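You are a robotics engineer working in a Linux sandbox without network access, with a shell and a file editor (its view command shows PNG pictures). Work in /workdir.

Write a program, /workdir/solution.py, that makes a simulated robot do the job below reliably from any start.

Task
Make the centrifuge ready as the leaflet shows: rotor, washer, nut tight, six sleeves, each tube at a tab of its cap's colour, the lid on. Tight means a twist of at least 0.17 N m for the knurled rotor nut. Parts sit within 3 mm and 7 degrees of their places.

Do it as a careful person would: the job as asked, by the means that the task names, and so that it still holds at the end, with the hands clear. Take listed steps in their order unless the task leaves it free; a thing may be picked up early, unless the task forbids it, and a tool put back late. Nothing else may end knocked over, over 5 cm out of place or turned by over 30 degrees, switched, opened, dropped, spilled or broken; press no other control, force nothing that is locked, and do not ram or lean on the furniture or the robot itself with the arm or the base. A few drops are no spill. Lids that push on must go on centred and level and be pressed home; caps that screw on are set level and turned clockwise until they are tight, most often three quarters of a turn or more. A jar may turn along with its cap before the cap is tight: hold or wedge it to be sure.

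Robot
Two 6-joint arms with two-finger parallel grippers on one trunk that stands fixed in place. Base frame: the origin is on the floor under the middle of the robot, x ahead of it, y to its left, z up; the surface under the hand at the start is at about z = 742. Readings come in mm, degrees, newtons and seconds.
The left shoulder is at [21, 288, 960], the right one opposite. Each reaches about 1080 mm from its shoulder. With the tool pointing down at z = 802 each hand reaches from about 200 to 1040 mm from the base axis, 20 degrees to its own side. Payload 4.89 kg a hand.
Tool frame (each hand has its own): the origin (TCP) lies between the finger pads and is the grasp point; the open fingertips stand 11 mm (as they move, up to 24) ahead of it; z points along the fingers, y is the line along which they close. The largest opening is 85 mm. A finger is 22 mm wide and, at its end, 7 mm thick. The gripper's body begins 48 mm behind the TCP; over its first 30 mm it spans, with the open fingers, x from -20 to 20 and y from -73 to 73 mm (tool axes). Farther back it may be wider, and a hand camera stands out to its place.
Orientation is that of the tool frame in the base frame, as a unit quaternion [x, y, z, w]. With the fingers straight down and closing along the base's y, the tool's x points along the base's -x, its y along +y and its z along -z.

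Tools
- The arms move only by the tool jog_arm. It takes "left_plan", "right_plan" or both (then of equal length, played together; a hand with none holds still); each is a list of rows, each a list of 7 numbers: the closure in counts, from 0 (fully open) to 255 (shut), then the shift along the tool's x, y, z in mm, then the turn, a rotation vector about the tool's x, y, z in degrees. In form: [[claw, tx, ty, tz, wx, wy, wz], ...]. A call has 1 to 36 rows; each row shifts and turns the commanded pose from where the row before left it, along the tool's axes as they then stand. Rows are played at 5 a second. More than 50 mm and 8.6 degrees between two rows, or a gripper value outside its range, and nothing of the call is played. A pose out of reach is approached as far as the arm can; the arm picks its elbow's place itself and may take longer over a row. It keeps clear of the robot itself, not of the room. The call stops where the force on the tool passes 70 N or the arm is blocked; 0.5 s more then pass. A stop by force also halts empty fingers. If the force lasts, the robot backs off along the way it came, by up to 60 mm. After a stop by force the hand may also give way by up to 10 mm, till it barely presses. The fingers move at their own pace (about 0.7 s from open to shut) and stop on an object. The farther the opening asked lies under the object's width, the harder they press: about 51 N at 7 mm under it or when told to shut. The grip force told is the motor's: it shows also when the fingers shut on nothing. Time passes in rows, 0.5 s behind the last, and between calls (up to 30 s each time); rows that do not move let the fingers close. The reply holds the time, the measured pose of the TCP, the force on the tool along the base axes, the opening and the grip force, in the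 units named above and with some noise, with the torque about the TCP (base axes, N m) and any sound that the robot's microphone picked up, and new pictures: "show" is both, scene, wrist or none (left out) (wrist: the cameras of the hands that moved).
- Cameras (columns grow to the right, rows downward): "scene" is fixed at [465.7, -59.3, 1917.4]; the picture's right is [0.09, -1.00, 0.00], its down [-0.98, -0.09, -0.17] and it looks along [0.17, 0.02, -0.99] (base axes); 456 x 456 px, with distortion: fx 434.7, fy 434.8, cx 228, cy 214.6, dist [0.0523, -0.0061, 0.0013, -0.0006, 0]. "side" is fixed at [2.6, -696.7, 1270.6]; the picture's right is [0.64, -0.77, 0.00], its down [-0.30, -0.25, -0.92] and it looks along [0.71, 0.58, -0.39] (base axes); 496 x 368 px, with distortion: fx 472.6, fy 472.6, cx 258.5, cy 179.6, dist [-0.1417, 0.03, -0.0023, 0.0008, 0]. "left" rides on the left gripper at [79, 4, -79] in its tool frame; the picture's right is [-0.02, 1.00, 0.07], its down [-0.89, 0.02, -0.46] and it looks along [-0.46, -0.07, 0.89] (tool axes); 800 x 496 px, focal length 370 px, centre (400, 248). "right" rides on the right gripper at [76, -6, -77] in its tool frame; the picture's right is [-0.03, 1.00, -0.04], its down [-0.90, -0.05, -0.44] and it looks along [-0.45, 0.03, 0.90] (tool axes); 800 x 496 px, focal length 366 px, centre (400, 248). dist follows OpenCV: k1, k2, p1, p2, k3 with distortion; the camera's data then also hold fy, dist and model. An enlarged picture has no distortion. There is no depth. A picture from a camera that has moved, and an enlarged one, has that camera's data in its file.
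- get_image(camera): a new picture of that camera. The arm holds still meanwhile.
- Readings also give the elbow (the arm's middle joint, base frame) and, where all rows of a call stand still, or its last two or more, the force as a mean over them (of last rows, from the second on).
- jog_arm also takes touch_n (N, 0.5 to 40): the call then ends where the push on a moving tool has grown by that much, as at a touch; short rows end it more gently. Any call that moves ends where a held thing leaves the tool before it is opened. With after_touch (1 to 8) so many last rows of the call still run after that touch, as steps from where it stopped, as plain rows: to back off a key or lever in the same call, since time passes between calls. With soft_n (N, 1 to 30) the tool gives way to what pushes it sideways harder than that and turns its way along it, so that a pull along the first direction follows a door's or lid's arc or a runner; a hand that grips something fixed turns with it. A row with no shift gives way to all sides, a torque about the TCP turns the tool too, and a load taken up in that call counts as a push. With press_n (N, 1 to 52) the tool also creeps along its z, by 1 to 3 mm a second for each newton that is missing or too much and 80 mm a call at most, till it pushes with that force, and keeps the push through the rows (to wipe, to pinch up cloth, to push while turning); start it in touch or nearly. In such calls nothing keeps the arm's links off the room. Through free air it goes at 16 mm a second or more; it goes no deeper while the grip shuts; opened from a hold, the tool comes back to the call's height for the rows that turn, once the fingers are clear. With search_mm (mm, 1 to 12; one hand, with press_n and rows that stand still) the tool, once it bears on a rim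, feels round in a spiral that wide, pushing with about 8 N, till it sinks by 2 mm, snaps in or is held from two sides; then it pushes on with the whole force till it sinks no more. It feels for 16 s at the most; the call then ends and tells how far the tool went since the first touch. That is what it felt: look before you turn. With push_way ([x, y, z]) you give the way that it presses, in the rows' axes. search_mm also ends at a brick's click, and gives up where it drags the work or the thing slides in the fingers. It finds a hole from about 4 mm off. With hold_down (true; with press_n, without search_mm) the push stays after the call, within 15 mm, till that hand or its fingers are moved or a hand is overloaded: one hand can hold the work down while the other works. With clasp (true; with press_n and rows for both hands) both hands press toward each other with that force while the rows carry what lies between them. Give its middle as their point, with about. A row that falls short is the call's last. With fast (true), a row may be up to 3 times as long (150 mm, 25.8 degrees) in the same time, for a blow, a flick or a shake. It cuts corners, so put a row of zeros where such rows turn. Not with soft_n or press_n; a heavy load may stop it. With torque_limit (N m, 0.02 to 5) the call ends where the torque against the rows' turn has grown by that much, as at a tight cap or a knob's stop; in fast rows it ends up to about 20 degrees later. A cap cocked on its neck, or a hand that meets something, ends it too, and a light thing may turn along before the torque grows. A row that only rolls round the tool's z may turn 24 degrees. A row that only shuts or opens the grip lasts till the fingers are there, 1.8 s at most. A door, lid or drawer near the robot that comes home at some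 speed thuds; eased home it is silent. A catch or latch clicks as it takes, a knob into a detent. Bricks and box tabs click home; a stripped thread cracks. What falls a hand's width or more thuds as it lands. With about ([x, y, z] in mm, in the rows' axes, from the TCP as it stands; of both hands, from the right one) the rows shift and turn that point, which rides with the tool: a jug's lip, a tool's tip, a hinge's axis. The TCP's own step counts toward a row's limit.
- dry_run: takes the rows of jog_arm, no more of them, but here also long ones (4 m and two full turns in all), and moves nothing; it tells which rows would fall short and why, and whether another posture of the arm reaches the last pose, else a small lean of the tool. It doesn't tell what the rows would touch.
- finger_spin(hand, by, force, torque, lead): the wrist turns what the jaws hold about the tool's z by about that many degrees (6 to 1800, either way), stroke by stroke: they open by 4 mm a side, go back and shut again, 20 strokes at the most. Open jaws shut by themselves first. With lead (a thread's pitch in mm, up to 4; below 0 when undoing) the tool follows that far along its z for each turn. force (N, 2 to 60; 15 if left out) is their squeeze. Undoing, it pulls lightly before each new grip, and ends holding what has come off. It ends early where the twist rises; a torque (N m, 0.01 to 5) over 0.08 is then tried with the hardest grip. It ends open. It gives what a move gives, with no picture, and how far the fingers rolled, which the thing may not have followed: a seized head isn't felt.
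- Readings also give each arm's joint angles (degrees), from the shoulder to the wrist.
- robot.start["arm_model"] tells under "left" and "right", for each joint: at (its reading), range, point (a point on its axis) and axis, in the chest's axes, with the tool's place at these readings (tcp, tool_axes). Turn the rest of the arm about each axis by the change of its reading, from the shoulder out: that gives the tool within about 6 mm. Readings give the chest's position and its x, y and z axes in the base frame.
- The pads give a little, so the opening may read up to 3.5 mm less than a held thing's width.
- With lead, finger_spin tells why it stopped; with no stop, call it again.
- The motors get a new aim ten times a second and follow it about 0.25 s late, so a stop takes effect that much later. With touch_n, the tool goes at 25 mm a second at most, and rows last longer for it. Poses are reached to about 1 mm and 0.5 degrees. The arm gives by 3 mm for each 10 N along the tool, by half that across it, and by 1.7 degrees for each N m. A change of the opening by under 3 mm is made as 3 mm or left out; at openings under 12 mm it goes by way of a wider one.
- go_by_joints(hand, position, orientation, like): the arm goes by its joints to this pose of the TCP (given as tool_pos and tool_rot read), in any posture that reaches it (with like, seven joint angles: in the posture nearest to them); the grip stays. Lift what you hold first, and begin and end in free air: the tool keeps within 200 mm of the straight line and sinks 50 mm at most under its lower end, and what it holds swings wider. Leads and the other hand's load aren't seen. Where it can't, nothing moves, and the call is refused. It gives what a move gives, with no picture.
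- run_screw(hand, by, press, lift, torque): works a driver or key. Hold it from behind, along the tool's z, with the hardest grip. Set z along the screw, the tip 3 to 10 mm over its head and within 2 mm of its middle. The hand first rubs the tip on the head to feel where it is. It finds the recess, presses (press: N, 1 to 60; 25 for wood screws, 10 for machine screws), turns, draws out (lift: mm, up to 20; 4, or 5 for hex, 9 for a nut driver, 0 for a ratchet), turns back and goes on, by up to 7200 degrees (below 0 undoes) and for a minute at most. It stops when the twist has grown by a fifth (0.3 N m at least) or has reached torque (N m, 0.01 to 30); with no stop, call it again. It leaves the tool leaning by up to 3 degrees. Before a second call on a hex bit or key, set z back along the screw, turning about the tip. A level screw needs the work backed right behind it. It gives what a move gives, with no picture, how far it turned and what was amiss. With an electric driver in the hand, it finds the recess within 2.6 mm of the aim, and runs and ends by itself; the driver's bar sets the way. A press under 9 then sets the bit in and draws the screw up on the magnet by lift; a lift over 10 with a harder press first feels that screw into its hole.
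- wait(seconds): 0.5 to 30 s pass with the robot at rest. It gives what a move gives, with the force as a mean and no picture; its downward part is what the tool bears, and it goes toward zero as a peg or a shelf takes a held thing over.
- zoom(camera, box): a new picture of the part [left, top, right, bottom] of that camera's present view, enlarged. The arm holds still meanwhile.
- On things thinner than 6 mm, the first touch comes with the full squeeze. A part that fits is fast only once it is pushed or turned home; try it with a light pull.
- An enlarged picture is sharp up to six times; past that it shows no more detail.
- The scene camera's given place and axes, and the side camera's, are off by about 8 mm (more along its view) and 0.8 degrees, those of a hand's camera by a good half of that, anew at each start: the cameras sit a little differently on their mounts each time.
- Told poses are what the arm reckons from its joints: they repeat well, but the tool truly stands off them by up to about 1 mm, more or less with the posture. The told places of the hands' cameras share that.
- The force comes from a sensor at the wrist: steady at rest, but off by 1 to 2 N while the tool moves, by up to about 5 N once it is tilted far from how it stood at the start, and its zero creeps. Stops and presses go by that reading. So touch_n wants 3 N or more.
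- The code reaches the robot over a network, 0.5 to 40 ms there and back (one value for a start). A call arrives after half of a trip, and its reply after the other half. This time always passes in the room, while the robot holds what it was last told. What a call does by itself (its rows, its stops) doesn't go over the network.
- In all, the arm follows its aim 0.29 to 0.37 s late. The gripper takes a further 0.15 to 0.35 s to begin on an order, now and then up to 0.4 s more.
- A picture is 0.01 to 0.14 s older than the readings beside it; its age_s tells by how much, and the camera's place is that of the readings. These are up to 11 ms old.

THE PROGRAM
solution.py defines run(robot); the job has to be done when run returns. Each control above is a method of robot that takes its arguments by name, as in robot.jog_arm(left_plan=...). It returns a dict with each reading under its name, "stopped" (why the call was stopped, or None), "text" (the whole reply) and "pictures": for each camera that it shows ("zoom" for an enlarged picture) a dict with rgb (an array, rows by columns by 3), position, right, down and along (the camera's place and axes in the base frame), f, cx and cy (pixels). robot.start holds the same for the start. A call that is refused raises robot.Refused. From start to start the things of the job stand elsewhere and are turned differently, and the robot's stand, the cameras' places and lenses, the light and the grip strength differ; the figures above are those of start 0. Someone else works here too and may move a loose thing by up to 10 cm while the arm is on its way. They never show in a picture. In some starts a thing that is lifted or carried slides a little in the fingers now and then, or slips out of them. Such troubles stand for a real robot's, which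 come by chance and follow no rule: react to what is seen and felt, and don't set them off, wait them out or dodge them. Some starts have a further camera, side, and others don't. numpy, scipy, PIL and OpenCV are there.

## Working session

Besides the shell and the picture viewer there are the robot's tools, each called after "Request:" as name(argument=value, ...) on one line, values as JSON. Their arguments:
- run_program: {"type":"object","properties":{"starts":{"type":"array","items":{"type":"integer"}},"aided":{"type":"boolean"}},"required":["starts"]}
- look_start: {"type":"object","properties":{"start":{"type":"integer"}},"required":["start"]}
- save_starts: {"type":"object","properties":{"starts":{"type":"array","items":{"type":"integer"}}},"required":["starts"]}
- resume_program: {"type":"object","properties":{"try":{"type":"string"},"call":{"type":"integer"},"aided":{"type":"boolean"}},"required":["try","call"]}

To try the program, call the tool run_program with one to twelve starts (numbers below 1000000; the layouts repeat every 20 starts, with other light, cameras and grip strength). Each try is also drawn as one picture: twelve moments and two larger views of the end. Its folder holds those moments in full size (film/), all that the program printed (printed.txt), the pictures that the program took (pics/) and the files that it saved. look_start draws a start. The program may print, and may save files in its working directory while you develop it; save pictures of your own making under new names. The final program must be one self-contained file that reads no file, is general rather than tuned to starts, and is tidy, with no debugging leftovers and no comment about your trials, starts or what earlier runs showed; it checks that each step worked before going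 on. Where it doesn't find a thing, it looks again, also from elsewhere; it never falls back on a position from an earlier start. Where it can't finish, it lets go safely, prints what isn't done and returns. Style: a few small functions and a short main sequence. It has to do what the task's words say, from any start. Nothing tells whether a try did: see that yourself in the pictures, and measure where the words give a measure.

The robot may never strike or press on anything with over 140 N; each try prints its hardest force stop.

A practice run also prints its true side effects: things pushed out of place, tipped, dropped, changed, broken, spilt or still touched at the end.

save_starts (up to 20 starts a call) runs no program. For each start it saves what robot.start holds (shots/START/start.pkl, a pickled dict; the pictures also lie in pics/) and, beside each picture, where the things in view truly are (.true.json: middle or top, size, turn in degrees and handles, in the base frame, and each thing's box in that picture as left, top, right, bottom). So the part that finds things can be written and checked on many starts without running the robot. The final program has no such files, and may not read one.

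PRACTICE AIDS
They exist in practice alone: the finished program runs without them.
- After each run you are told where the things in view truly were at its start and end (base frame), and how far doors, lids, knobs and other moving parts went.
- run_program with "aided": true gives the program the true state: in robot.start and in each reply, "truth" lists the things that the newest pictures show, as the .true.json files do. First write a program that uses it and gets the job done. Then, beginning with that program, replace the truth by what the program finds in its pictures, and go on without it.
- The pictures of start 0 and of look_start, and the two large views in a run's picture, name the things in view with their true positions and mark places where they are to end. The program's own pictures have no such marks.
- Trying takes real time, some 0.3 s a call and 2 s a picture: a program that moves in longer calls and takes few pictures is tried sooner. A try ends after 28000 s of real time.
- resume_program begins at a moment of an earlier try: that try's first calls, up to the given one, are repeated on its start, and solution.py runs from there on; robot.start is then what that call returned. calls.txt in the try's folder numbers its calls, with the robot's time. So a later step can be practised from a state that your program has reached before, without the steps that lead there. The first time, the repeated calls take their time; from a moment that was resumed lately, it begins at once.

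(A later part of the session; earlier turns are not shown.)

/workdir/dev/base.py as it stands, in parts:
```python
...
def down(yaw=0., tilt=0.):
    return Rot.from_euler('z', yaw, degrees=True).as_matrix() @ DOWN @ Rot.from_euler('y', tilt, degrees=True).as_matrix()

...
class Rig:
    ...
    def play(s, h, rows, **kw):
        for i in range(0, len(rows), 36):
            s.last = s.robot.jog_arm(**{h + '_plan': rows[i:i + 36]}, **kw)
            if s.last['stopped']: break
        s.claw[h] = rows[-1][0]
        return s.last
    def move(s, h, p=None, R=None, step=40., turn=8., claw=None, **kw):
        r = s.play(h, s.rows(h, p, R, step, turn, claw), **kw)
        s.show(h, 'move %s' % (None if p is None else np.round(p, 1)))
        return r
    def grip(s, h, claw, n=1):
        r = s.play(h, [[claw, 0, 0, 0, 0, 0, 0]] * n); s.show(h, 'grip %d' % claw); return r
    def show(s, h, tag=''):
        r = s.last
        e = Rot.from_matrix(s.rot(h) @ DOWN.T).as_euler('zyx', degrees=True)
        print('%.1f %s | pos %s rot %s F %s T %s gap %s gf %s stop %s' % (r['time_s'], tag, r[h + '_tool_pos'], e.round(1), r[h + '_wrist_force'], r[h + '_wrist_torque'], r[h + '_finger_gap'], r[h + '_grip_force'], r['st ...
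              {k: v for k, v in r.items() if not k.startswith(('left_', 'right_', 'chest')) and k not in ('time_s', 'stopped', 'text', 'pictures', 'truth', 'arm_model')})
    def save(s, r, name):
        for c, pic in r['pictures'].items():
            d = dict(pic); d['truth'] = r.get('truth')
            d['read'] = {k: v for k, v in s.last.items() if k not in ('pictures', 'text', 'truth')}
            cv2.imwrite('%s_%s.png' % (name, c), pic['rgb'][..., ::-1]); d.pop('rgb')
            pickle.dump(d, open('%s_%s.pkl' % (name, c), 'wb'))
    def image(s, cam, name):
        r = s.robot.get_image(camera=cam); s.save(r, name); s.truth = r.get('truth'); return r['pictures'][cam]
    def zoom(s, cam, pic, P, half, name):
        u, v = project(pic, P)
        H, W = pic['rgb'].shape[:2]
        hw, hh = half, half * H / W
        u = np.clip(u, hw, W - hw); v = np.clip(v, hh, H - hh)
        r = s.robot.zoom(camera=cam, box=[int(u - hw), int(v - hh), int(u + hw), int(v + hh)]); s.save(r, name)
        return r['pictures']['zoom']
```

Request:
run_program(starts=[0], aided=true)

```text
start 0: the program ran to its end; ended at 20 s after 27 calls; force stops 0; side effects: none; picture: runs/002_start0/film.png
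truly, at the start (base frame, mm): benchtop centrifuge middle [765.0, -45.0, 818.0], turned -78.0 degrees; six-armed rotor middle [783.0, -300.0, 761.0], turned -116.0 degrees; rotor washer middle [832.0, -430.0, 757.0], turned -93.0 degrees; tube sleeve middle [657.0, -244.0, 780.0], turned 109.0 degrees; red-capped sample tube middle [608.0, -287.0, 790.0], turned 178.0 degrees; tube sleeve middle [656.0, -287.0, 780.0], turned -67.0 degrees; yellow-capped sample tube middle [606.0, -373.0, 790.0], turned 133.0 degrees; tube sleeve middle [656.0, -330.0, 780.0], turned 2.0 degrees; purple-capped sample tube middle [608.0, -244.0, 790.0], turned 155.0 degrees; tube sleeve middle [655.0, -373.0, 780.0], turned -45.0 degrees; red-capped sample tube middle [605.0, -459.0, 790.0], turned 36.0 degrees; tube sleeve middle [655.0, -416.0, 780.0], turned 173.0 degrees; yellow-capped sample tube middle [607.0, -330.0, 790.0], turned 33.0 degrees; tube sleeve middle [654.0, -459.0, 780.0], turned 73.0 degrees; purple-capped sample tube middle [606.0, -416.0, 790.0], turned -85.0 degrees; domed centrifuge lid middle [708.0, 308.0, 784.0], turned -90.0 degrees
truly, at the end (base frame, mm): benchtop centrifuge middle [765.0, -45.0, 818.0], turned -78.0 degrees; six-armed rotor middle [783.0, -300.0, 761.0], turned -116.0 degrees; rotor washer middle [832.0, -430.0, 757.0], turned -93.0 degrees; tube sleeve middle [657.0, -244.0, 780.0], turned 109.0 degrees; red-capped sample tube middle [608.0, -287.0, 790.0], turned 178.0 degrees; tube sleeve middle [656.0, -287.0, 780.0], turned -67.0 degrees; yellow-capped sample tube middle [606.0, -373.0, 790.0], turned 133.0 degrees; tube sleeve middle [656.0, -330.0, 780.0], turned 2.0 degrees; purple-capped sample tube middle [608.0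, -244.0, 790.0], turned 155.0 degrees; tube sleeve middle [655.0, -373.0, 780.0], turned -45.0 degrees; red-capped sample tube middle [605.0, -459.0, 790.0], turned 36.0 degrees; tube sleeve middle [655.0, -416.0, 780.0], turned 173.0 degrees; yellow-capped sample tube middle [607.0, -330.0, 790.0], turned 33.0 degrees; tube sleeve middle [654.0, -459.0, 780.0], turned 73.0 degrees; purple-capped sample tube middle [606.0, -416.0, 790.0], turned -85.0 degrees; domed centrifuge lid middle [708.0, 308.0, 784.0], turned -90.0 degrees
, 141.4, 87.6, -3.9]
left_elbow: [220.3, 424.9, 1353.9]
right_tool_pos: [515.8, -431.8, 1064.9]
right_tool_rot: [0.0, 1.0, -0.001, 0.0]
right_wrist_force: [-0.6, 0.1, 0.0]
right_wrist_torque: [-0.01, -0.09, -0.01]
right_finger_gap: 85.3
right_grip_force: 0.0
right_joint angles: [-18.5, -6.6, 0.0, 107.6, 101.1, 90.1, -18.6]
right_elbow: [16.1, -397.8, 1382.0]
left joints allow a turn about the tool's z of: [170.0, -170.0]
chest position: [-0.0, 0.2, 960.0]
chest axes: [[1.0, 0.0, 0.0], [0.0, 1.0, 0.0], [0.0, 0.0, 1.0]]
{'position': array([ 691.8,  335.6, 1078.1]), 'right': array([ 0.0522,  0.9972, -0.0536]), 'down': array([0.5408, 0.0168, 0.841 ]), 'along': array([ 0.8396, -0.0729, -0.5384]), 'f': 610.8, 'cx': 400.0, 'cy': 244.7, 'age_s': 0.043, 'rgb': (496, 800, 3)}
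4.3 move [678. 308. 900.] | pos [677.8, 308.0, 899.3] rot [0.5 0.  0.3] F [0.3, 0.2, 0.0] T [-0.02, 0.04, 0.01] gap 85.3 gf 0.0 stop None {"left joints allow a turn about the tool's z of": [170.0, -170.0]}
6.4 move [ 500  450 1050] | pos [499.8, 450.5, 1050.0] rot [-0.  -0.1 -0.1] F [0.2, -0.6, 0.1] T [0.09, 0.02, 0.0] gap 85.3 gf 0.0 stop None {"left joints allow a turn about the tool's z of": [150.0, -190.0]}
9.7 move [ 783. -300.  900.] | pos [783.2, -300.8, 900.5] rot [ 0.   0.  -0.1] F [-0.2, -0.3, -0.2] T [0.04, -0.02, -0.01] gap 85.3 gf 0.2 stop None {"right joints allow a turn about the tool's z of": [170.0, -170.0]}
12.2 move [ 802. -430.  880.] | pos [802.1, -428.7, 879.1] rot [0.1 0.  0.1] F [-0.6, -0.1, 0.6] T [-0.01, -0.09, 0.0] gap 85.3 gf 0.1 stop None {"right joints allow a turn about the tool's z of": [180.0, -160.0]}
14.0 move [ 630 -350  920] | pos [629.7, -349.9, 920.7] rot [ 0.  -0.2 -0. ] F [0.1, -1.2, -0.1] T [0.16, 0.02, 0.0] gap 85.3 gf 0.0 stop None {"right joints allow a turn about the tool's z of": [180.0, -160.0]}
16.6 move [765. -45. 950.] | pos [765.2, -44.4, 948.9] rot [ 0.1  0.  -0. ] F [-0.1, -0.9, -0.3] T [0.13, -0.02, -0.01] gap 85.3 gf 0.2 stop None {"right joints allow a turn about the tool's z of": [150.0, -190.0]}
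17.8 move [842. -45. 950.] | pos [841.9, -45.1, 949.9] rot [-0.   0.2  0.1] F [-1.0, -0.8, -0.1] T [0.11, -0.15, -0.01] gap 85.3 gf 0.1 stop None {"right joints allow a turn about the tool's z of": [150.0, -190.0]}
19.5 move [665. -45. 940.] | pos [665.2, -45.1, 940.0] rot [ -0.  -20.2  -0.1] F [-0.3, 0.1, 0.4] T [-0.03, -0.01, 0.0] gap 85.3 gf 0.0 stop None {"right joints allow a turn about the tool's z of": [150.0, -190.0]}
28.476850748062134
```

```bash
cd /workdir; ls -R runs/002_start0 | head -120; head -c 6000 runs/002_start0/printed.txt | tail -c 3400; cat runs/002_start0/calls.txt
```

```text
runs/002_start0:
calls.txt
cent2_right.pkl
cent2_right.png
cent2_zoom.pkl
cent2_zoom.png
cent3_right.pkl
cent3_right.png
cent3_zoom.pkl
cent3_zoom.png
cent_right.pkl
cent_right.png
cent_zoom.pkl
cent_zoom.png
film
film.png
leafL_left.pkl
leafL_left.png
leafLz0_zoom.pkl
leafLz0_zoom.png
leaf_zoom.pkl
leaf_zoom.png
lid_left.pkl
lid_left.png
nut_zoom.pkl
nut_zoom.png
pics
printed.txt
rack_right.pkl
rack_right.png
rack_zoom.pkl
rack_zoom.png
rotor_right.pkl
rotor_right.png
rotor_zoom.pkl
rotor_zoom.png
rotorhub_zoom.pkl
rotorhub_zoom.png
solution.py
washer_right.pkl
washer_right.png
washer_zoom.pkl
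washer_zoom.png

runs/002_start0/film:
00_0s.png
01_0s.png
02_6s.png
03_6s.png
04_6s.png
05_12s.png
06_12s.png
07_18s.png
08_18s.png
09_18s.png
10_20s.png
11_20s.png

runs/002_start0/pics:
000_left.json
000_left.png
000_right.json
000_right.png
000_scene.json
000_scene.png
000_side.json
000_side.png
001_zoom.json
001_zoom.png
003_left.json
003_left.png
004_zoom.json
004_zoom.png
006_left.json
006_left.png
010_right.json
010_right.png
011_zoom.json
011_zoom.png
012_zoom.json
012_zoom.png
015_right.json
015_right.png
016_zoom.json
016_zoom.png
017_zoom.json
017_zoom.png
019_right.json
019_right.png
020_zoom.json
020_zoom.png
022_right.json
022_right.png
023_zoom.json
023_zoom.png
026_right.json
026_right.png
027_zoom.json
027_zoom.png
029_right.json
029_right.png
030_zoom.json
030_zoom.png
 826.0]}]
dict_keys(['stopped', 'text', '2.31 times; it has an f, cx and cy of its own', 'truth', 'pictures']) 2.31 times; it has an f, cx and cy of its own {'position': array([ 465.7,  -59.3, 1917.4]), 'right': array([ 0.0896, -0.996 ,  0.    ]), 'down': array([-0.9813, -0.0883, -0.1712]), 'along': array([ 0.1705,  0.0153, -0.9852]), 'f': 1005.8, 'cx': 496.9, 'cy': 555.2, 'age_s': 0.038, 'rgb': (456, 456, 3)} 0.6229639053344727
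2.5 move [ 800  330 1050] | pos [800.1, 330.6, 1050.1] rot [ -0.3 -29.9  -0.3] F [0.3, 0.4, 0.6] T [-0.05, 0.08, -0.07] gap 85.3 gf 0.1 stop None {"left joints allow a turn about the tool's z of": [170.0, -170.0]}
time_s: 2.5
left_tool_pos: [800.1, 330.6, 1050.1]
left_tool_rot: [0.002, 0.966, -0.002, 0.258]
left_wrist_force: [0.3, 0.4, 0.6]
left_wrist_torque: [-0.05, 0.08, -0.07]
left_finger_gap: 85.3
left_grip_force: 0.1
left_joint angles: [-4.3, 22.1, 0.0, 89.4, 141.4, 87.6, -3.9]
left_elbow: [220.3, 424.9, 1353.9]
right_tool_pos: [515.8, -431.8, 1064.9]
right_tool_rot: [0.0, 1.0, -0.001, 0.0]
right_wrist_force: [-0.6, 0.1, 0.0]
right_wrist_torque: [-0.01, -0.09, -0.01]
right_finger_gap: 85.3
right_grip_force: 0.0
right_joint angles: [-18.5, -6.6, 0.0, 107.6, 101.1, 90.1, -18.6]
right_elbow: [16.1, -397.8, 1382.0]
left joints allow a turn about the tool's z of: [170.0, -170.0]
chest position: [-0.0, 0.2, 960.0]
chest axes: [[1.0, 0.0, 0.0], [0.0, 1.0, 0.0], [0.0, 0.0, 1.0]]
{'position': array([ 691.8,  335.6, 1078.1]), 'right': array([ 0.0522,  0.9972, -0.0536]), 'down': array([0.5408, 0.0168, 0.841 ]), 'along': array([ 0.8396, -0.0729, -0.5384]), 'f': 610.8, 'cx': 400.0, 'cy': 244.7, 'age_s': 0.043, 'rgb': (496, 800, 3)}
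4.3 move [678. 308. 900.] | pos [677.8, 308.0, 899.3] rot [0.5 0.  0.3] F [0.3, 0.2, 0.0] T [-0.02, 0.04, 0.01] gap 85.3 gf 0.0 stop None {"left joints allow a turn about the tool's z of": [170.0, -170.0]}
6.4 move [ 500  450 1050] | pos [499.8, 450.5, 1050.0] rot [-0.  -0.1 -0.1] F [0.2, -0.6, 0.1] T [0.09, 0.02, 0.0] gap 85.3 gf 0.0 stop None {"left joints allow a turn about the tool's z of": [150.0, -190.0]}
9.7 move [ 783. -300.  900.] | pos [783.2, -300.8, 900.5] rot [ 0.   0.  -0.1] F [-0.2, -0.3, -0.2] T [0.04, -0.02, -0.01] gap 85.3 gf 0.2 stop None {"right joints allow a turn about the tool's z of": [170.0, -170.0]}
12.2 move [ 802. -430.  880.] | pos [802.1, -428.7, 879.1] rot [0.1 0.  0.1] F [-0.6, -0.1, 0.6] T [-0.01, -0.09, 0.0] gap 85.3 gf 0.1 stop None {"right joints allow a turn about the tool's z of": [180.0, -160.0]}
14.0 move [ 630 -350  920] | pos [629.7, -349.9, 920.7] rot [ 0.  -0.2 -0. ] F [0.1, -1.2, -0.1] T [0.16, 0.02, 0.0] gap 85.3 gf 0.0 stop None {"right joints allow a turn about the tool's z of": [180.0, -160.0]}
16.6 move [765. -45. 950.] | pos [765.2, -44.4, 948.9] rot [ 0.1  0.  -0. ] F [-0.1, -0.9, -0.3] T [0.13, -0.02, -0.01] gap 85.3 gf 0.2 stop None {"right joints allow a turn about the tool's z of": [150.0, -190.0]}
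17.8 move [842. -45. 950.] | pos [841.9, -45.1, 949.9] rot [-0.   0.2  0.1] F [-1.0, -0.8, -0.1] T [0.11, -0.15, -0.01] gap 85.3 gf 0.1 stop None {"right joints allow a turn about the tool's z of": [150.0, -190.0]}
19.5 move [665. -45. 940.] | pos [665.2, -45.1, 940.0] rot [ -0.  -20.2  -0.1] F [-0.3, 0.1, 0.4] T [-0.03, -0.01, 0.0] gap 85.3 gf 0.0 stop None {"right joints allow a turn about the tool's z of": [150.0, -190.0]}
28.476850748062134
1 0.1 s zoom
2 2.5 s jog_arm
3 2.5 s get_image
4 2.6 s zoom
5 4.3 s jog_arm
6 4.3 s get_image
7 6.4 s jog_arm
8 9.7 s jog_arm
9 9.7 s get_image
10 9.8 s zoom
11 9.8 s zoom
12 12.2 s jog_arm
13 12.2 s get_image
14 12.2 s zoom
15 12.3 s zoom
16 14.0 s jog_arm
17 14.0 s get_image
18 14.0 s zoom
19 16.6 s jog_arm
20 16.6 s get_image
21 16.7 s zoom
22 17.8 s jog_arm
23 17.8 s get_image
24 17.8 s zoom
25 19.5 s jog_arm
26 19.5 s get_image
27 19.6 s zoom
```

View /workdir/runs/002_start0/leaf_zoom.png

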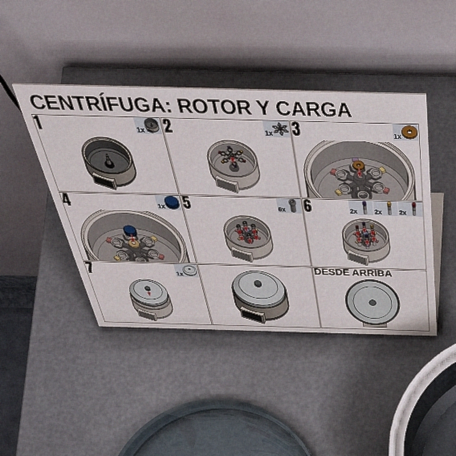

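```bash
cd /workdir; cat > dev/sheet.py <<'E'
import sys
from PIL import Image, ImageDraw
out, cols, rot = sys.argv[1], int(sys.argv[2]), int(sys.argv[3])
scale = float(sys.argv[4])
ims=[]
for f in sys.argv[5:]:
    im=Image.open(f).convert('RGB').rotate(rot)
    if scale!=1: im=im.resize((int(im.width*scale),int(im.height*scale)),Image.LANCZOS)
    ImageDraw.Draw(im).text((3,3),'/'.join(f.split('/')[-2:]),fill=(0,255,0))
    ims.append(im)
w=max(i.width for i in ims);h=max(i.height for i in ims)
W=Image.new('RGB',(w*cols,h*((len(ims)+cols-1)//cols)))
for i,im in enumerate(ims): W.paste(im,((i%cols)*w,(i//cols)*h))
W.save('/workdir/pics/'+out+'.png')
E
cd runs/002_start0; python3 ../../dev/sheet.py a1 2 180 1 leafL_left.png leafLz0_zoom.png lid_left.png rotor_right.png rotor_zoom.png rotorhub_zoom.png;  python3 ../../dev/sheet.py a2 2 180 1 washer_right.png washer_zoom.png nut_zoom.png rack_right.png rack_zoom.png cent_right.png;  python3 ../../dev/sheet.py a3 2 180 1 cent_zoom.png cent2_right.png cent2_zoom.png cent3_right.png cent3_zoom.png
```

```text
(no output)
```

View /workdir/pics/a1.png

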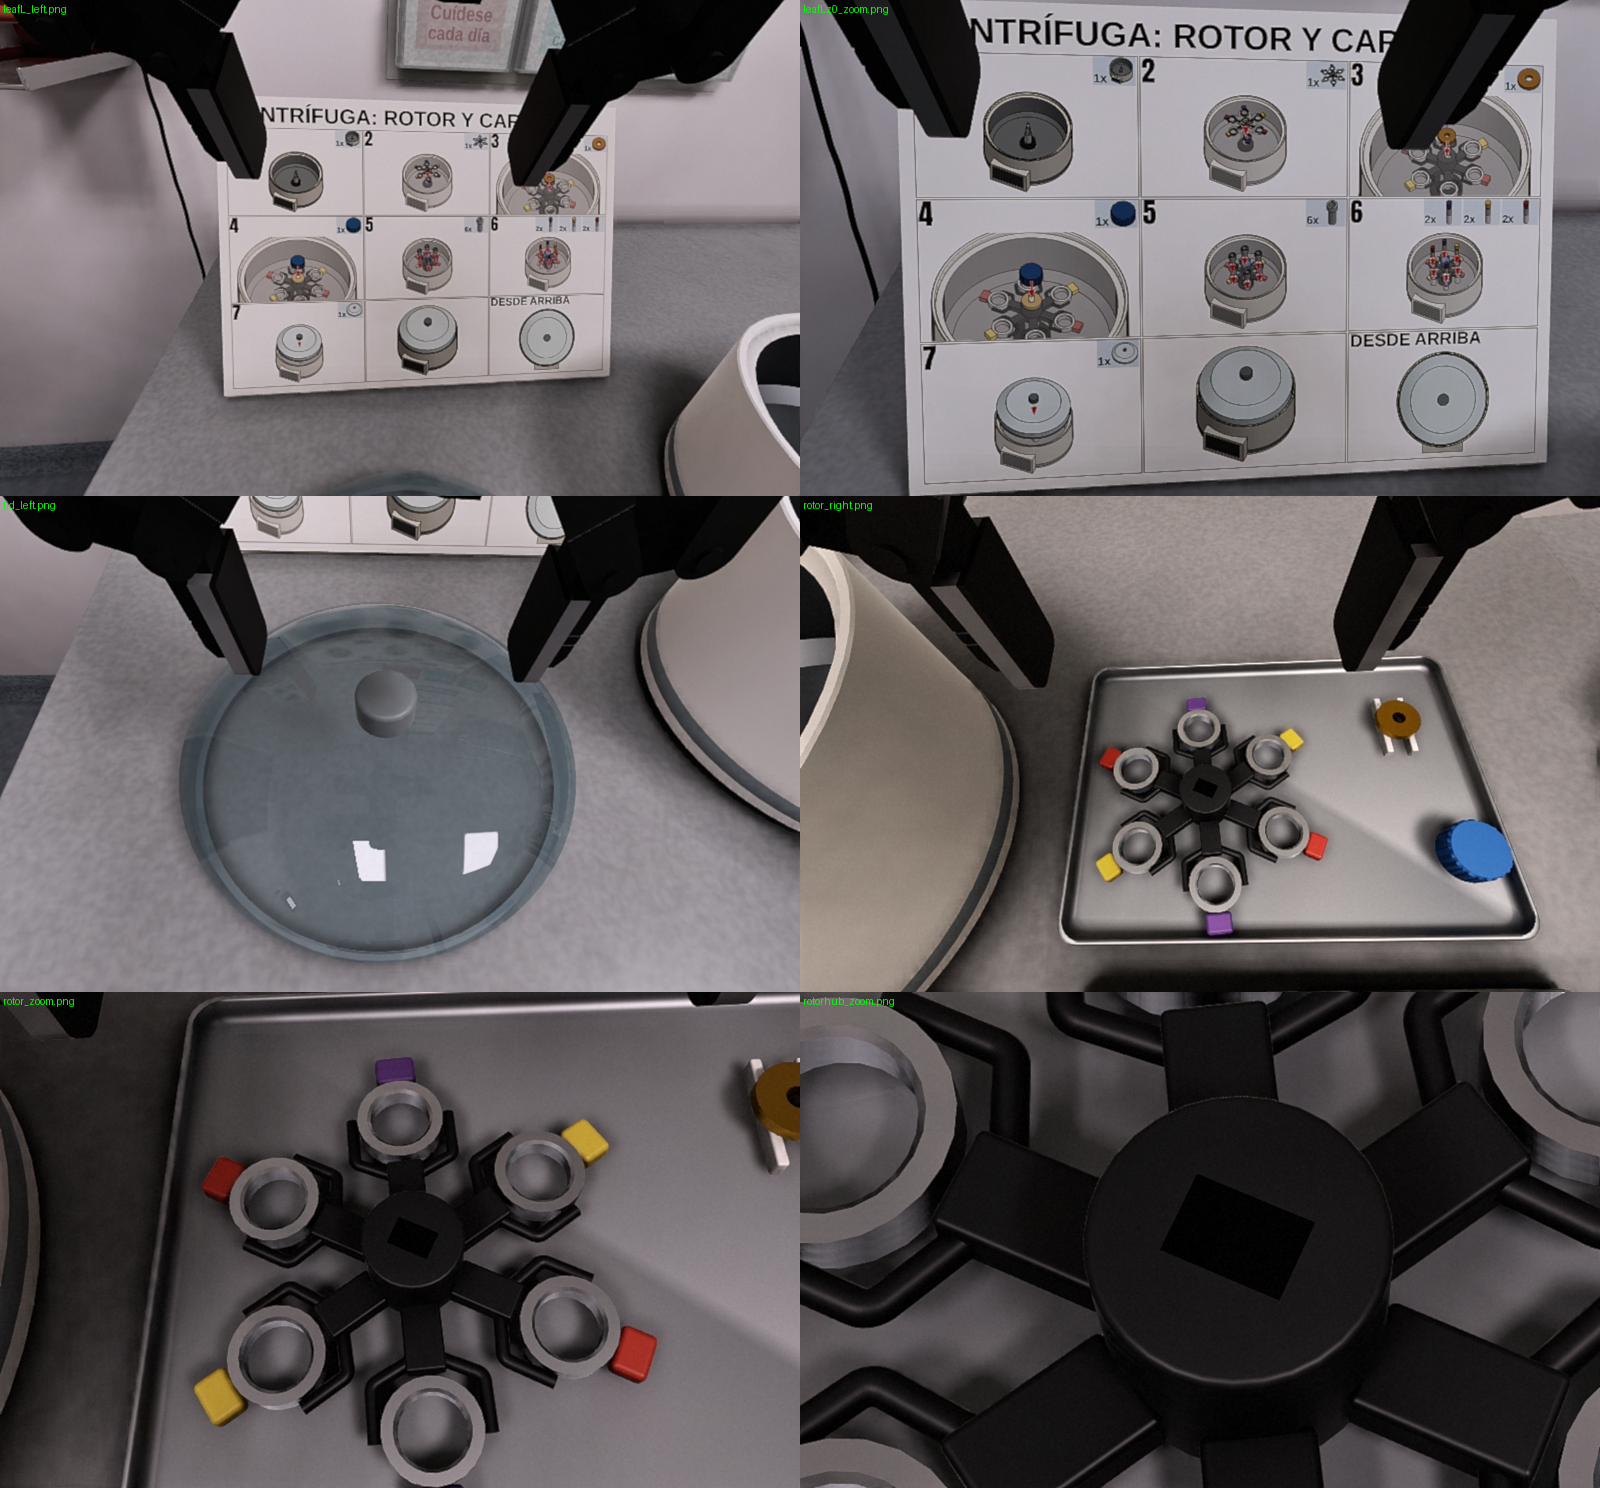

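View /workdir/pics/a2.png

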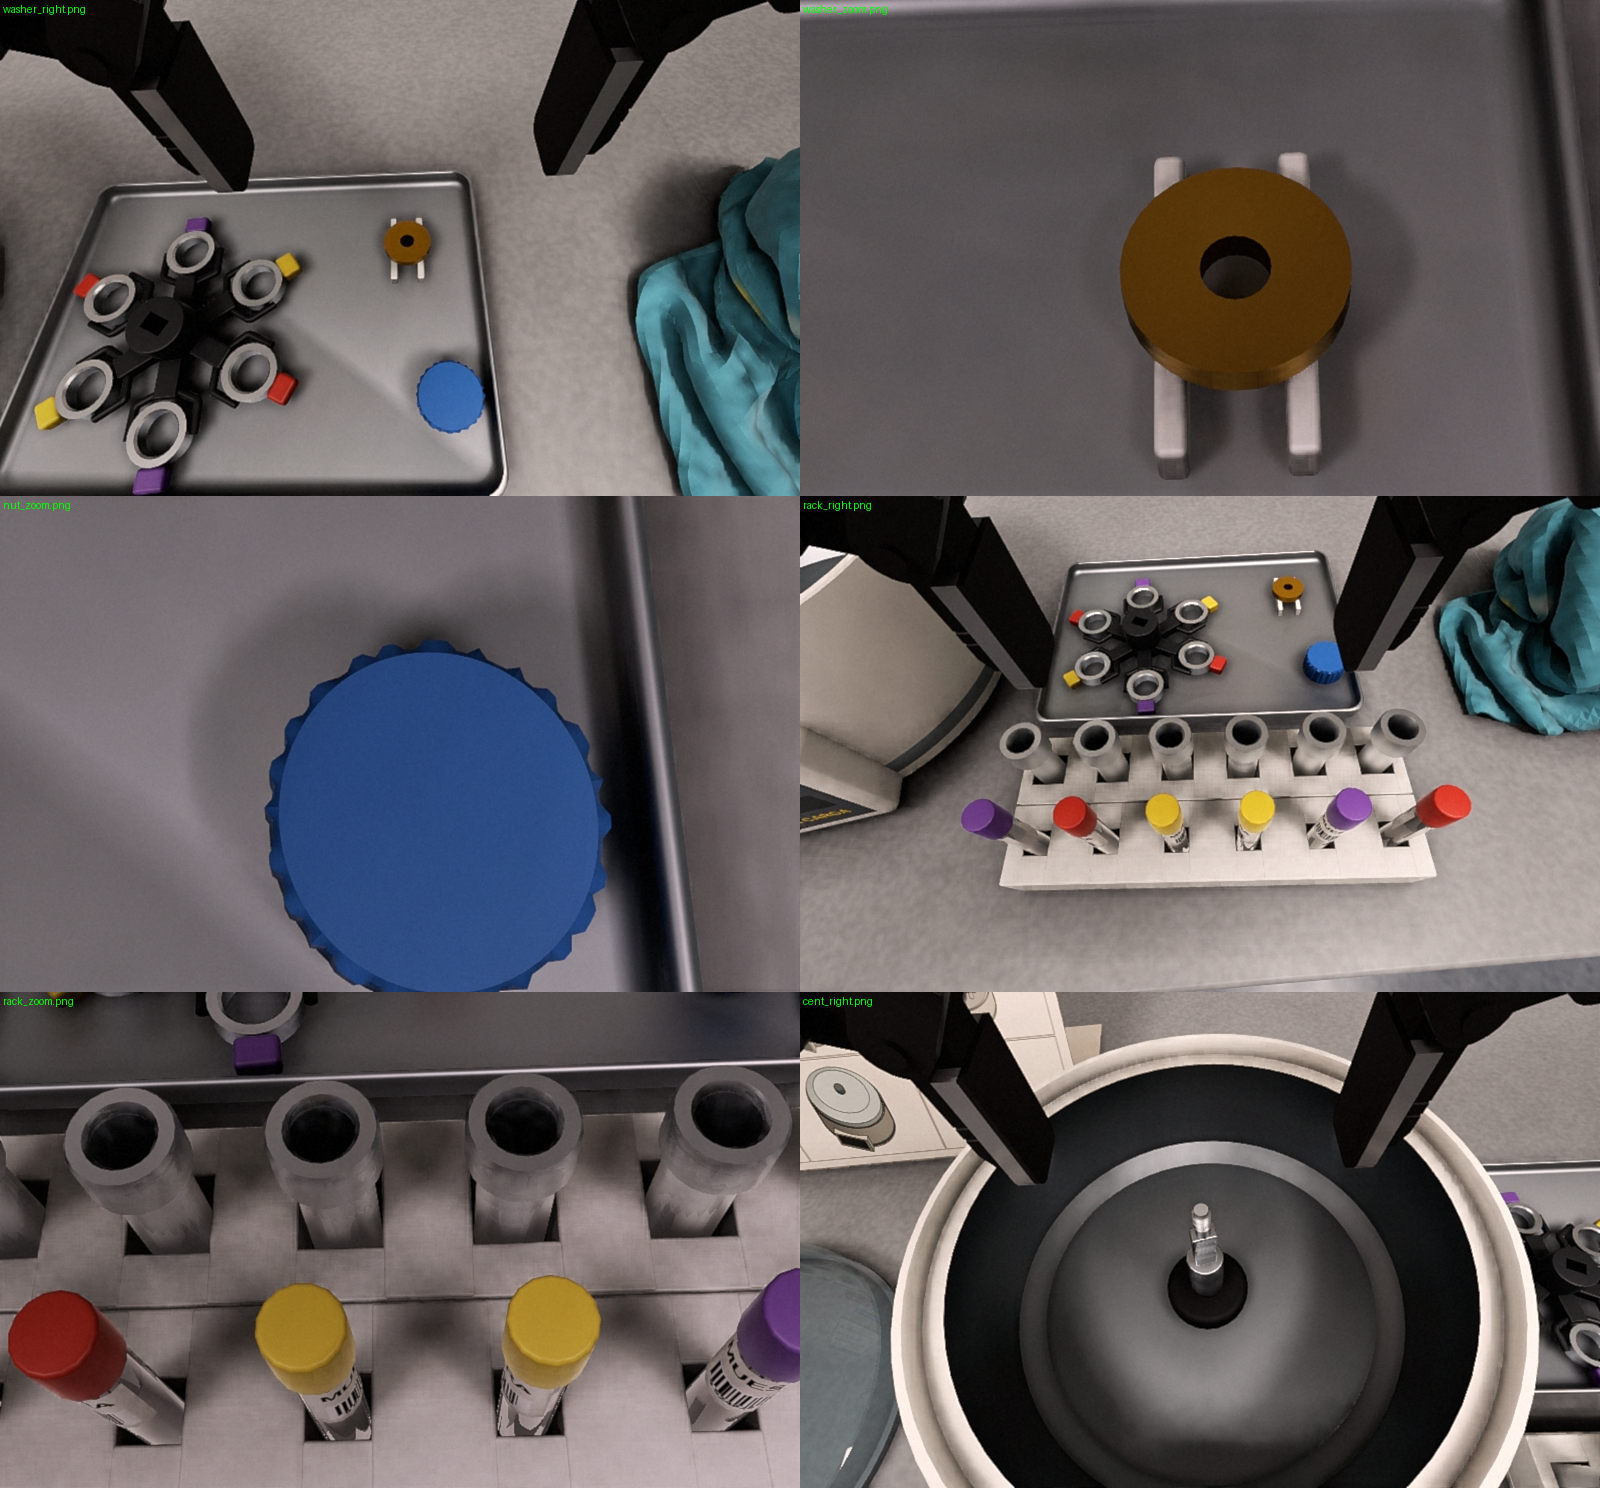

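View /workdir/pics/a3.png

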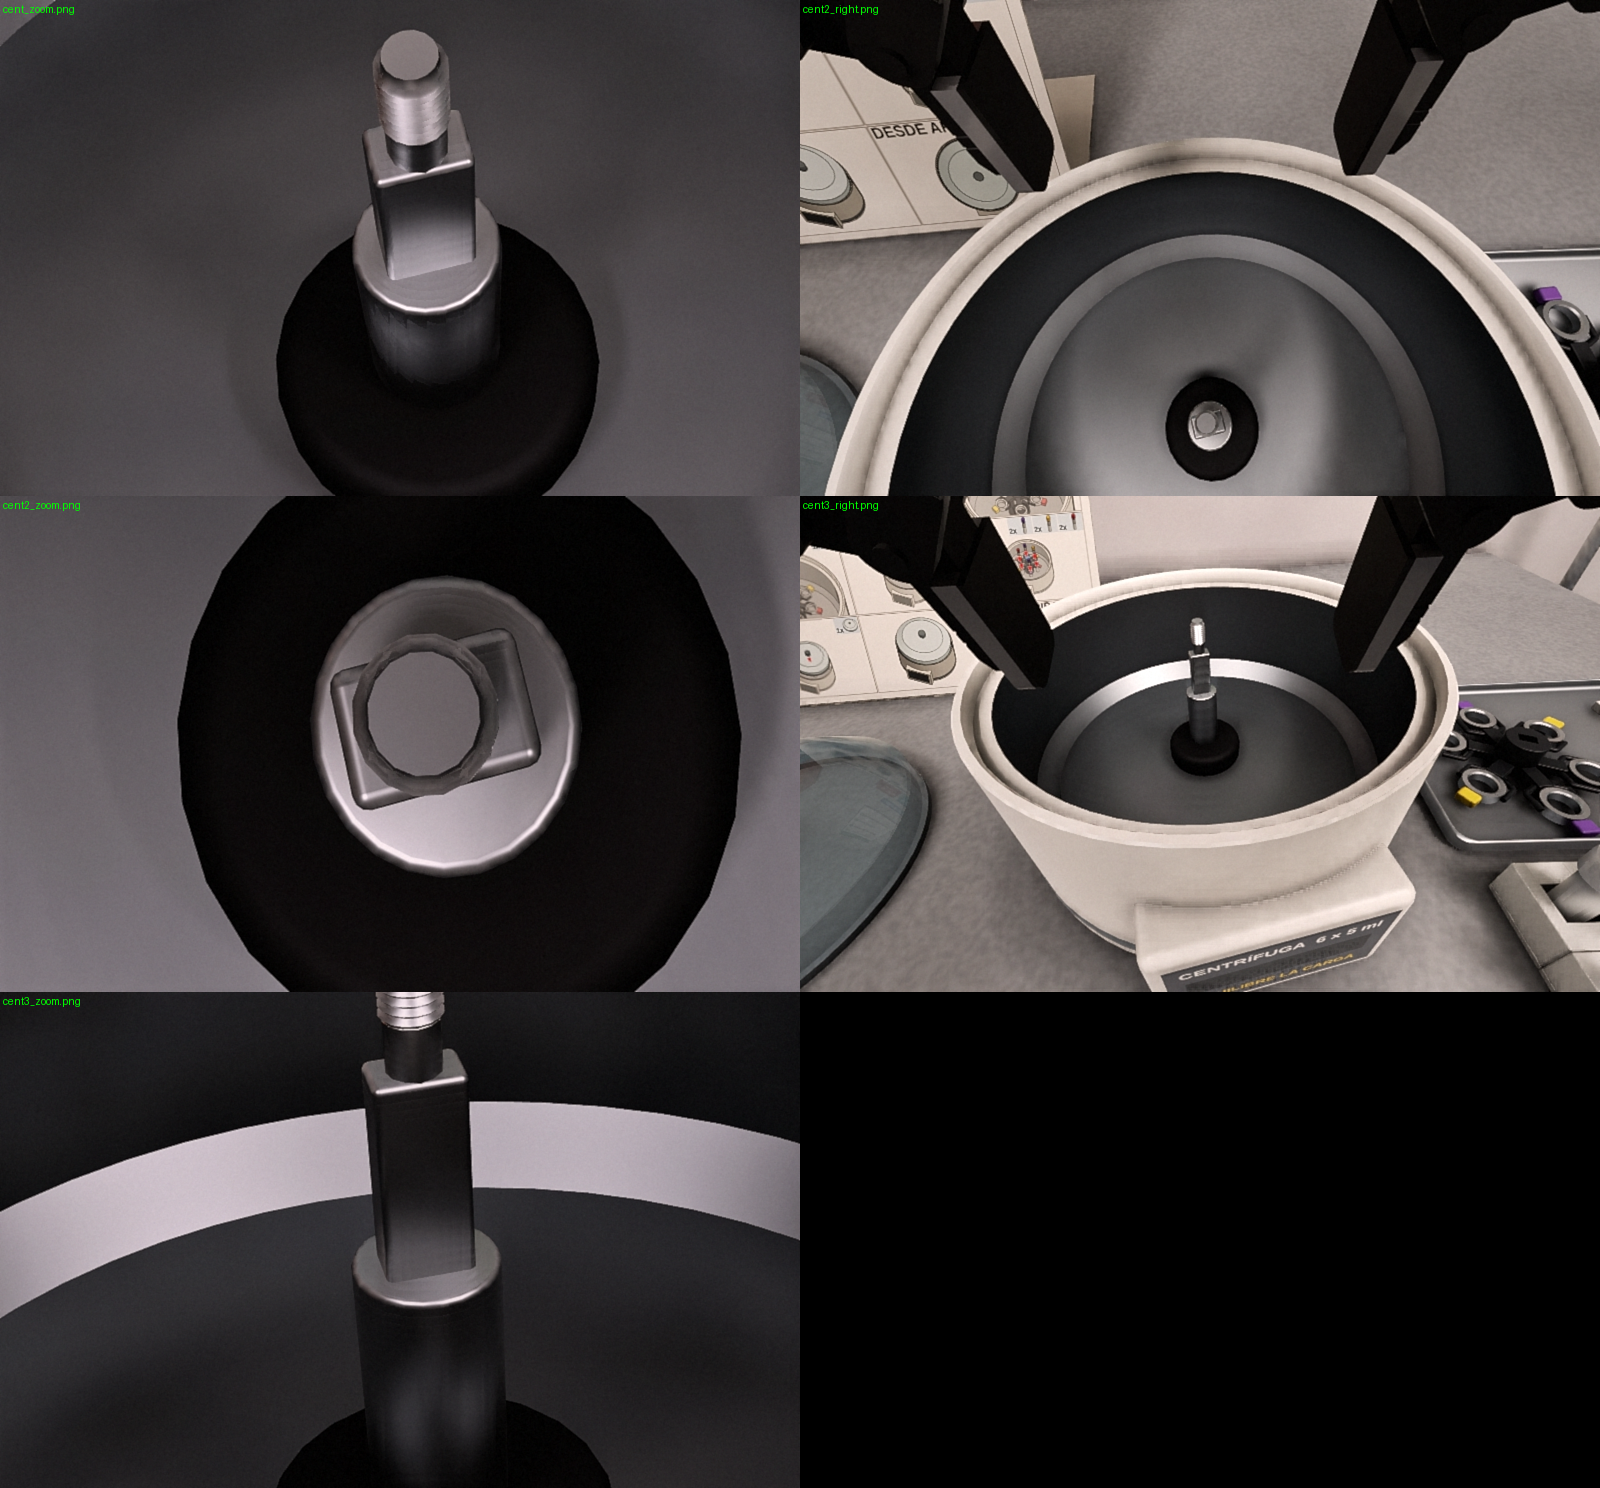

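```bash
cd /workdir
cat > dev/e2.py <<'E'
def run(robot):
    g = Rig(robot)
    things = robot.start['truth']
    T = {t['name']: np.array(t['centre']) for t in things}
    C = T['benchtop centrifuge']; Ro = T['six-armed rotor']; W = T['rotor washer']; L = T['domed centrifuge lid']
    t0 = time.time()
    g.move('left', [500, 450, 1050], down(0))
    h = 'right'
    g.move(h, [Ro[0], Ro[1], 900], down(0))
    for i in range(3):
        g.last = robot.wait(seconds=0.5); g.show(h, 'wait')
    for i in range(2):
        g.grip(h, 0)
    for d in [[0.3, 0, 0]] * 4 + [[-0.3, 0, 0]] * 4 + [[0, 0.3, 0]] * 4 + [[0, -0.3, 0]] * 4 + [[0, 0, 0.3]] * 3 + [[0, 0, -0.3]] * 3 + [[0, 40, 0], [0, 0, 0], [0, -40, 0], [0, 0, 0], [0, 0, 40], [0, 0, -40], [40, 0, 0], [-40, 0, 0]]:
        g.play(h, [[0, *d, 0, 0, 0]]); g.show(h, str(d))
    aim = Ro + [-20, -40, 10]
    for i, (yaw, tilt, dist) in enumerate([(0, 0, 200), (0, 26, 200), (0, -15, 200), (90, 0, 200), (150, 0, 200), (45, 10, 320), (-90, 0, 200), (-150, 0, 200), (-45, 26, 200)]):
        R = down(yaw, tilt)
        p = aim - R @ (np.array([77, 0, -77]) + dist * np.array([-0.45, 0, 0.893]))
        g.move(h, p, R)
        g.last = robot.wait(seconds=0.5); g.show(h, 'wait')
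        pic = g.image(h, 'cal%d' % i)
        if i < 3:
            g.zoom(h, pic, Ro + [0, 0, 5], 200, 'cal%d' % i)
    R = down(0, -30)
    g.move(h, Ro + [-130, -40, 130], R)
    pic = g.image(h, 'low')
    g.zoom(h, pic, Ro, 130, 'lowrotor')
    g.zoom(h, pic, W + [-45, -10, 0], 100, 'lownut')
    g.move(h, [Ro[0], Ro[1], 950], down(0))
    for c in [60, 120, 150, 180, 200, 220, 230, 255, 0]:
        g.grip(h, c)
        if c in (150, 200, 255): g.image(h, 'claw%d' % c)
    aim = np.array([C[0], C[1], 870])
    for i, (yaw, tilt, dist) in enumerate([(0, 0, 170), (0, 26, 170), (0, -25, 190), (90, 0, 170), (-90, 0, 170)]):
        R = down(yaw, tilt)
        p = aim - R @ (np.array([77, 0, -77]) + dist * np.array([-0.45, 0, 0.893]))
        g.move(h, p, R)
        g.last = robot.wait(seconds=0.5); g.show(h, 'wait')
        pic = g.image(h, 'sp%d' % i)
        g.zoom(h, pic, aim + [8, 0, 0], 67 if tilt >= 0 else 110, 'sp%d' % i)
    print(time.time() - t0)
E
sed -i "s/and k not in ('time_s'/and 'joints allow' not in k and k not in ('time_s'/" dev/base.py
cat dev/base.py dev/e2.py > solution.py
```

```text
(no output)
```

Request:
run_program(starts=[0], aided=true)

```text
start 0: the program ran to its end; ended at 107 s after 104 calls; force stops 0; side effects: none; picture: runs/003_start0/film.png
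truly, at the start (base frame, mm): benchtop centrifuge middle [765.0, -45.0, 818.0], turned -78.0 degrees; six-armed rotor middle [783.0, -300.0, 761.0], turned -116.0 degrees; rotor washer middle [832.0, -430.0, 757.0], turned -93.0 degrees; tube sleeve middle [657.0, -244.0, 780.0], turned 109.0 degrees; red-capped sample tube middle [608.0, -287.0, 790.0], turned 178.0 degrees; tube sleeve middle [656.0, -287.0, 780.0], turned -67.0 degrees; yellow-capped sample tube middle [606.0, -373.0, 790.0], turned 133.0 degrees; tube sleeve middle [656.0, -330.0, 780.0], turned 2.0 degrees; purple-capped sample tube middle [608.0, -244.0, 790.0], turned 155.0 degrees; tube sleeve middle [655.0, -373.0, 780.0], turned -45.0 degrees; red-capped sample tube middle [605.0, -459.0, 790.0], turned 36.0 degrees; tube sleeve middle [655.0, -416.0, 780.0], turned 173.0 degrees; yellow-capped sample tube middle [607.0, -330.0, 790.0], turned 33.0 degrees; tube sleeve middle [654.0, -459.0, 780.0], turned 73.0 degrees; purple-capped sample tube middle [606.0, -416.0, 790.0], turned -85.0 degrees; domed centrifuge lid middle [708.0, 308.0, 784.0], turned -90.0 degrees
truly, at the end (base frame, mm): benchtop centrifuge middle [765.0, -45.0, 818.0], turned -78.0 degrees; six-armed rotor middle [783.0, -300.0, 761.0], turned -116.0 degrees; rotor washer middle [832.0, -430.0, 757.0], turned -93.0 degrees; tube sleeve middle [657.0, -244.0, 780.0], turned 109.0 degrees; red-capped sample tube middle [608.0, -287.0, 790.0], turned 178.0 degrees; tube sleeve middle [656.0, -287.0, 780.0], turned -67.0 degrees; yellow-capped sample tube middle [606.0, -373.0, 790.0], turned 133.0 degrees; tube sleeve middle [656.0, -330.0, 780.0], turned 2.0 degrees; purple-capped sample tube middle [608.0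, -244.0, 790.0], turned 155.0 degrees; tube sleeve middle [655.0, -373.0, 780.0], turned -45.0 degrees; red-capped sample tube middle [605.0, -459.0, 790.0], turned 36.0 degrees; tube sleeve middle [655.0, -416.0, 780.0], turned 173.0 degrees; yellow-capped sample tube middle [607.0, -330.0, 790.0], turned 33.0 degrees; tube sleeve middle [654.0, -459.0, 780.0], turned 73.0 degrees; purple-capped sample tube middle [606.0, -416.0, 790.0], turned -85.0 degrees; domed centrifuge lid middle [708.0, 308.0, 784.0], turned -90.0 degrees
949.5] rot [ 0.   0.2 -0.1] F [-0.3, -0.5, -0.1] T [0.06, -0.05, 0.0] gap 35.3 gf 0.2 stop None {}
78.7 grip 180 | pos [783.4, -299.5, 949.5] rot [ 0.   0.2 -0.1] F [-0.3, -0.4, -0.2] T [0.04, -0.05, 0.01] gap 25.2 gf 0.0 stop None {}
80.0 grip 200 | pos [783.4, -299.5, 949.5] rot [ 0.   0.2 -0.1] F [-0.3, -0.4, -0.3] T [0.05, -0.04, 0.0] gap 18.4 gf 0.0 stop None {}
81.2 grip 220 | pos [783.4, -299.5, 949.5] rot [ 0.   0.2 -0.1] F [-0.5, -0.5, -0.1] T [0.06, -0.08, 0.0] gap 11.2 gf 0.0 stop None {}
82.8 grip 230 | pos [783.4, -299.5, 949.5] rot [ 0.   0.2 -0.1] F [-0.4, -0.4, -0.3] T [0.03, -0.06, -0.01] gap 8.3 gf 0.0 stop None {}
84.1 grip 255 | pos [783.4, -299.5, 949.5] rot [ 0.   0.2 -0.1] F [-0.3, -0.5, -0.4] T [0.06, -0.05, 0.0] gap 0.0 gf 37.4 stop None {}
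86.0 grip 0 | pos [783.4, -299.5, 949.5] rot [ 0.   0.2 -0.1] F [-0.2, -0.5, -0.3] T [0.06, -0.03, 0.0] gap 85.3 gf 0.1 stop None {}
88.9 move [765.5 -45.  944.8] | pos [764.7, -45.6, 945.6] rot [ 0.  -0.3  0.3] F [-0.6, -0.6, -0.4] T [0.09, -0.09, -0.01] gap 85.3 gf 0.1 stop None {}
89.9 wait | pos [764.7, -45.6, 945.6] rot [ 0.  -0.3  0.3] F [-0.7, -0.5, -0.5] T [0.06, -0.1, -0.01] gap 85.3 gf 0.1 stop None {}
92.4 move [798.2 -45.  937. ] | pos [787.3, -45.5, 939.0] rot [-0.  18.3  0.1] F [-0.5, -0.8, -0.3] T [0.11, -0.05, -0.04] gap 85.3 gf 0.1 stop None {'right hand out of reach, approached as far as the arm can': 'row 4 (row 4: joint 3 at its end (1 is at the shoulder); short by 9.0 mm and 6.0 degrees)'}
93.4 wait | pos [787.3, -45.6, 939.0] rot [-0.  18.3  0.1] F [-0.6, -0.9, -0.3] T [0.13, -0.08, -0.05] gap 85.3 gf 0.0 stop None {}
95.5 move [718.1 -45.  950.4] | pos [717.4, -44.8, 950.8] rot [  0.1 -25.   -0.1] F [-0.6, 1.0, 0.6] T [-0.14, -0.02, -0.07] gap 85.3 gf 0.1 stop None {}
96.5 wait | pos [717.6, -44.5, 950.6] rot [  0.1 -24.8  -0.1] F [-0.5, 0.9, 0.7] T [-0.12, 0.0, -0.05] gap 85.3 gf 0.1 stop None {}
99.6 move [765.  -44.5 944.8] | pos [764.7, -44.5, 944.5] rot [90.2  0.2 -0. ] F [-0.4, -0.8, 0.1] T [0.1, -0.05, -0.01] gap 85.3 gf 0.0 stop None {}
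100.6 wait | pos [764.8, -44.5, 944.5] rot [90.   0.2 -0. ] F [-0.4, -0.9, 0.0] T [0.11, -0.05, -0.01] gap 85.3 gf 0.0 stop None {}
106.0 move [765.  -45.5 944.8] | pos [765.2, -44.4, 944.8] rot [-90.2  -0.4  -0.2] F [-1.0, -0.6, 0.4] T [0.09, -0.13, 0.0] gap 85.3 gf 0.1 stop None {}
107.0 wait | pos [765.2, -44.3, 944.7] rot [-90.   -0.4  -0.2] F [-0.9, -0.6, 0.3] T [0.09, -0.13, 0.0] gap 85.3 gf 0.1 stop None {}
95.58581233024597
```

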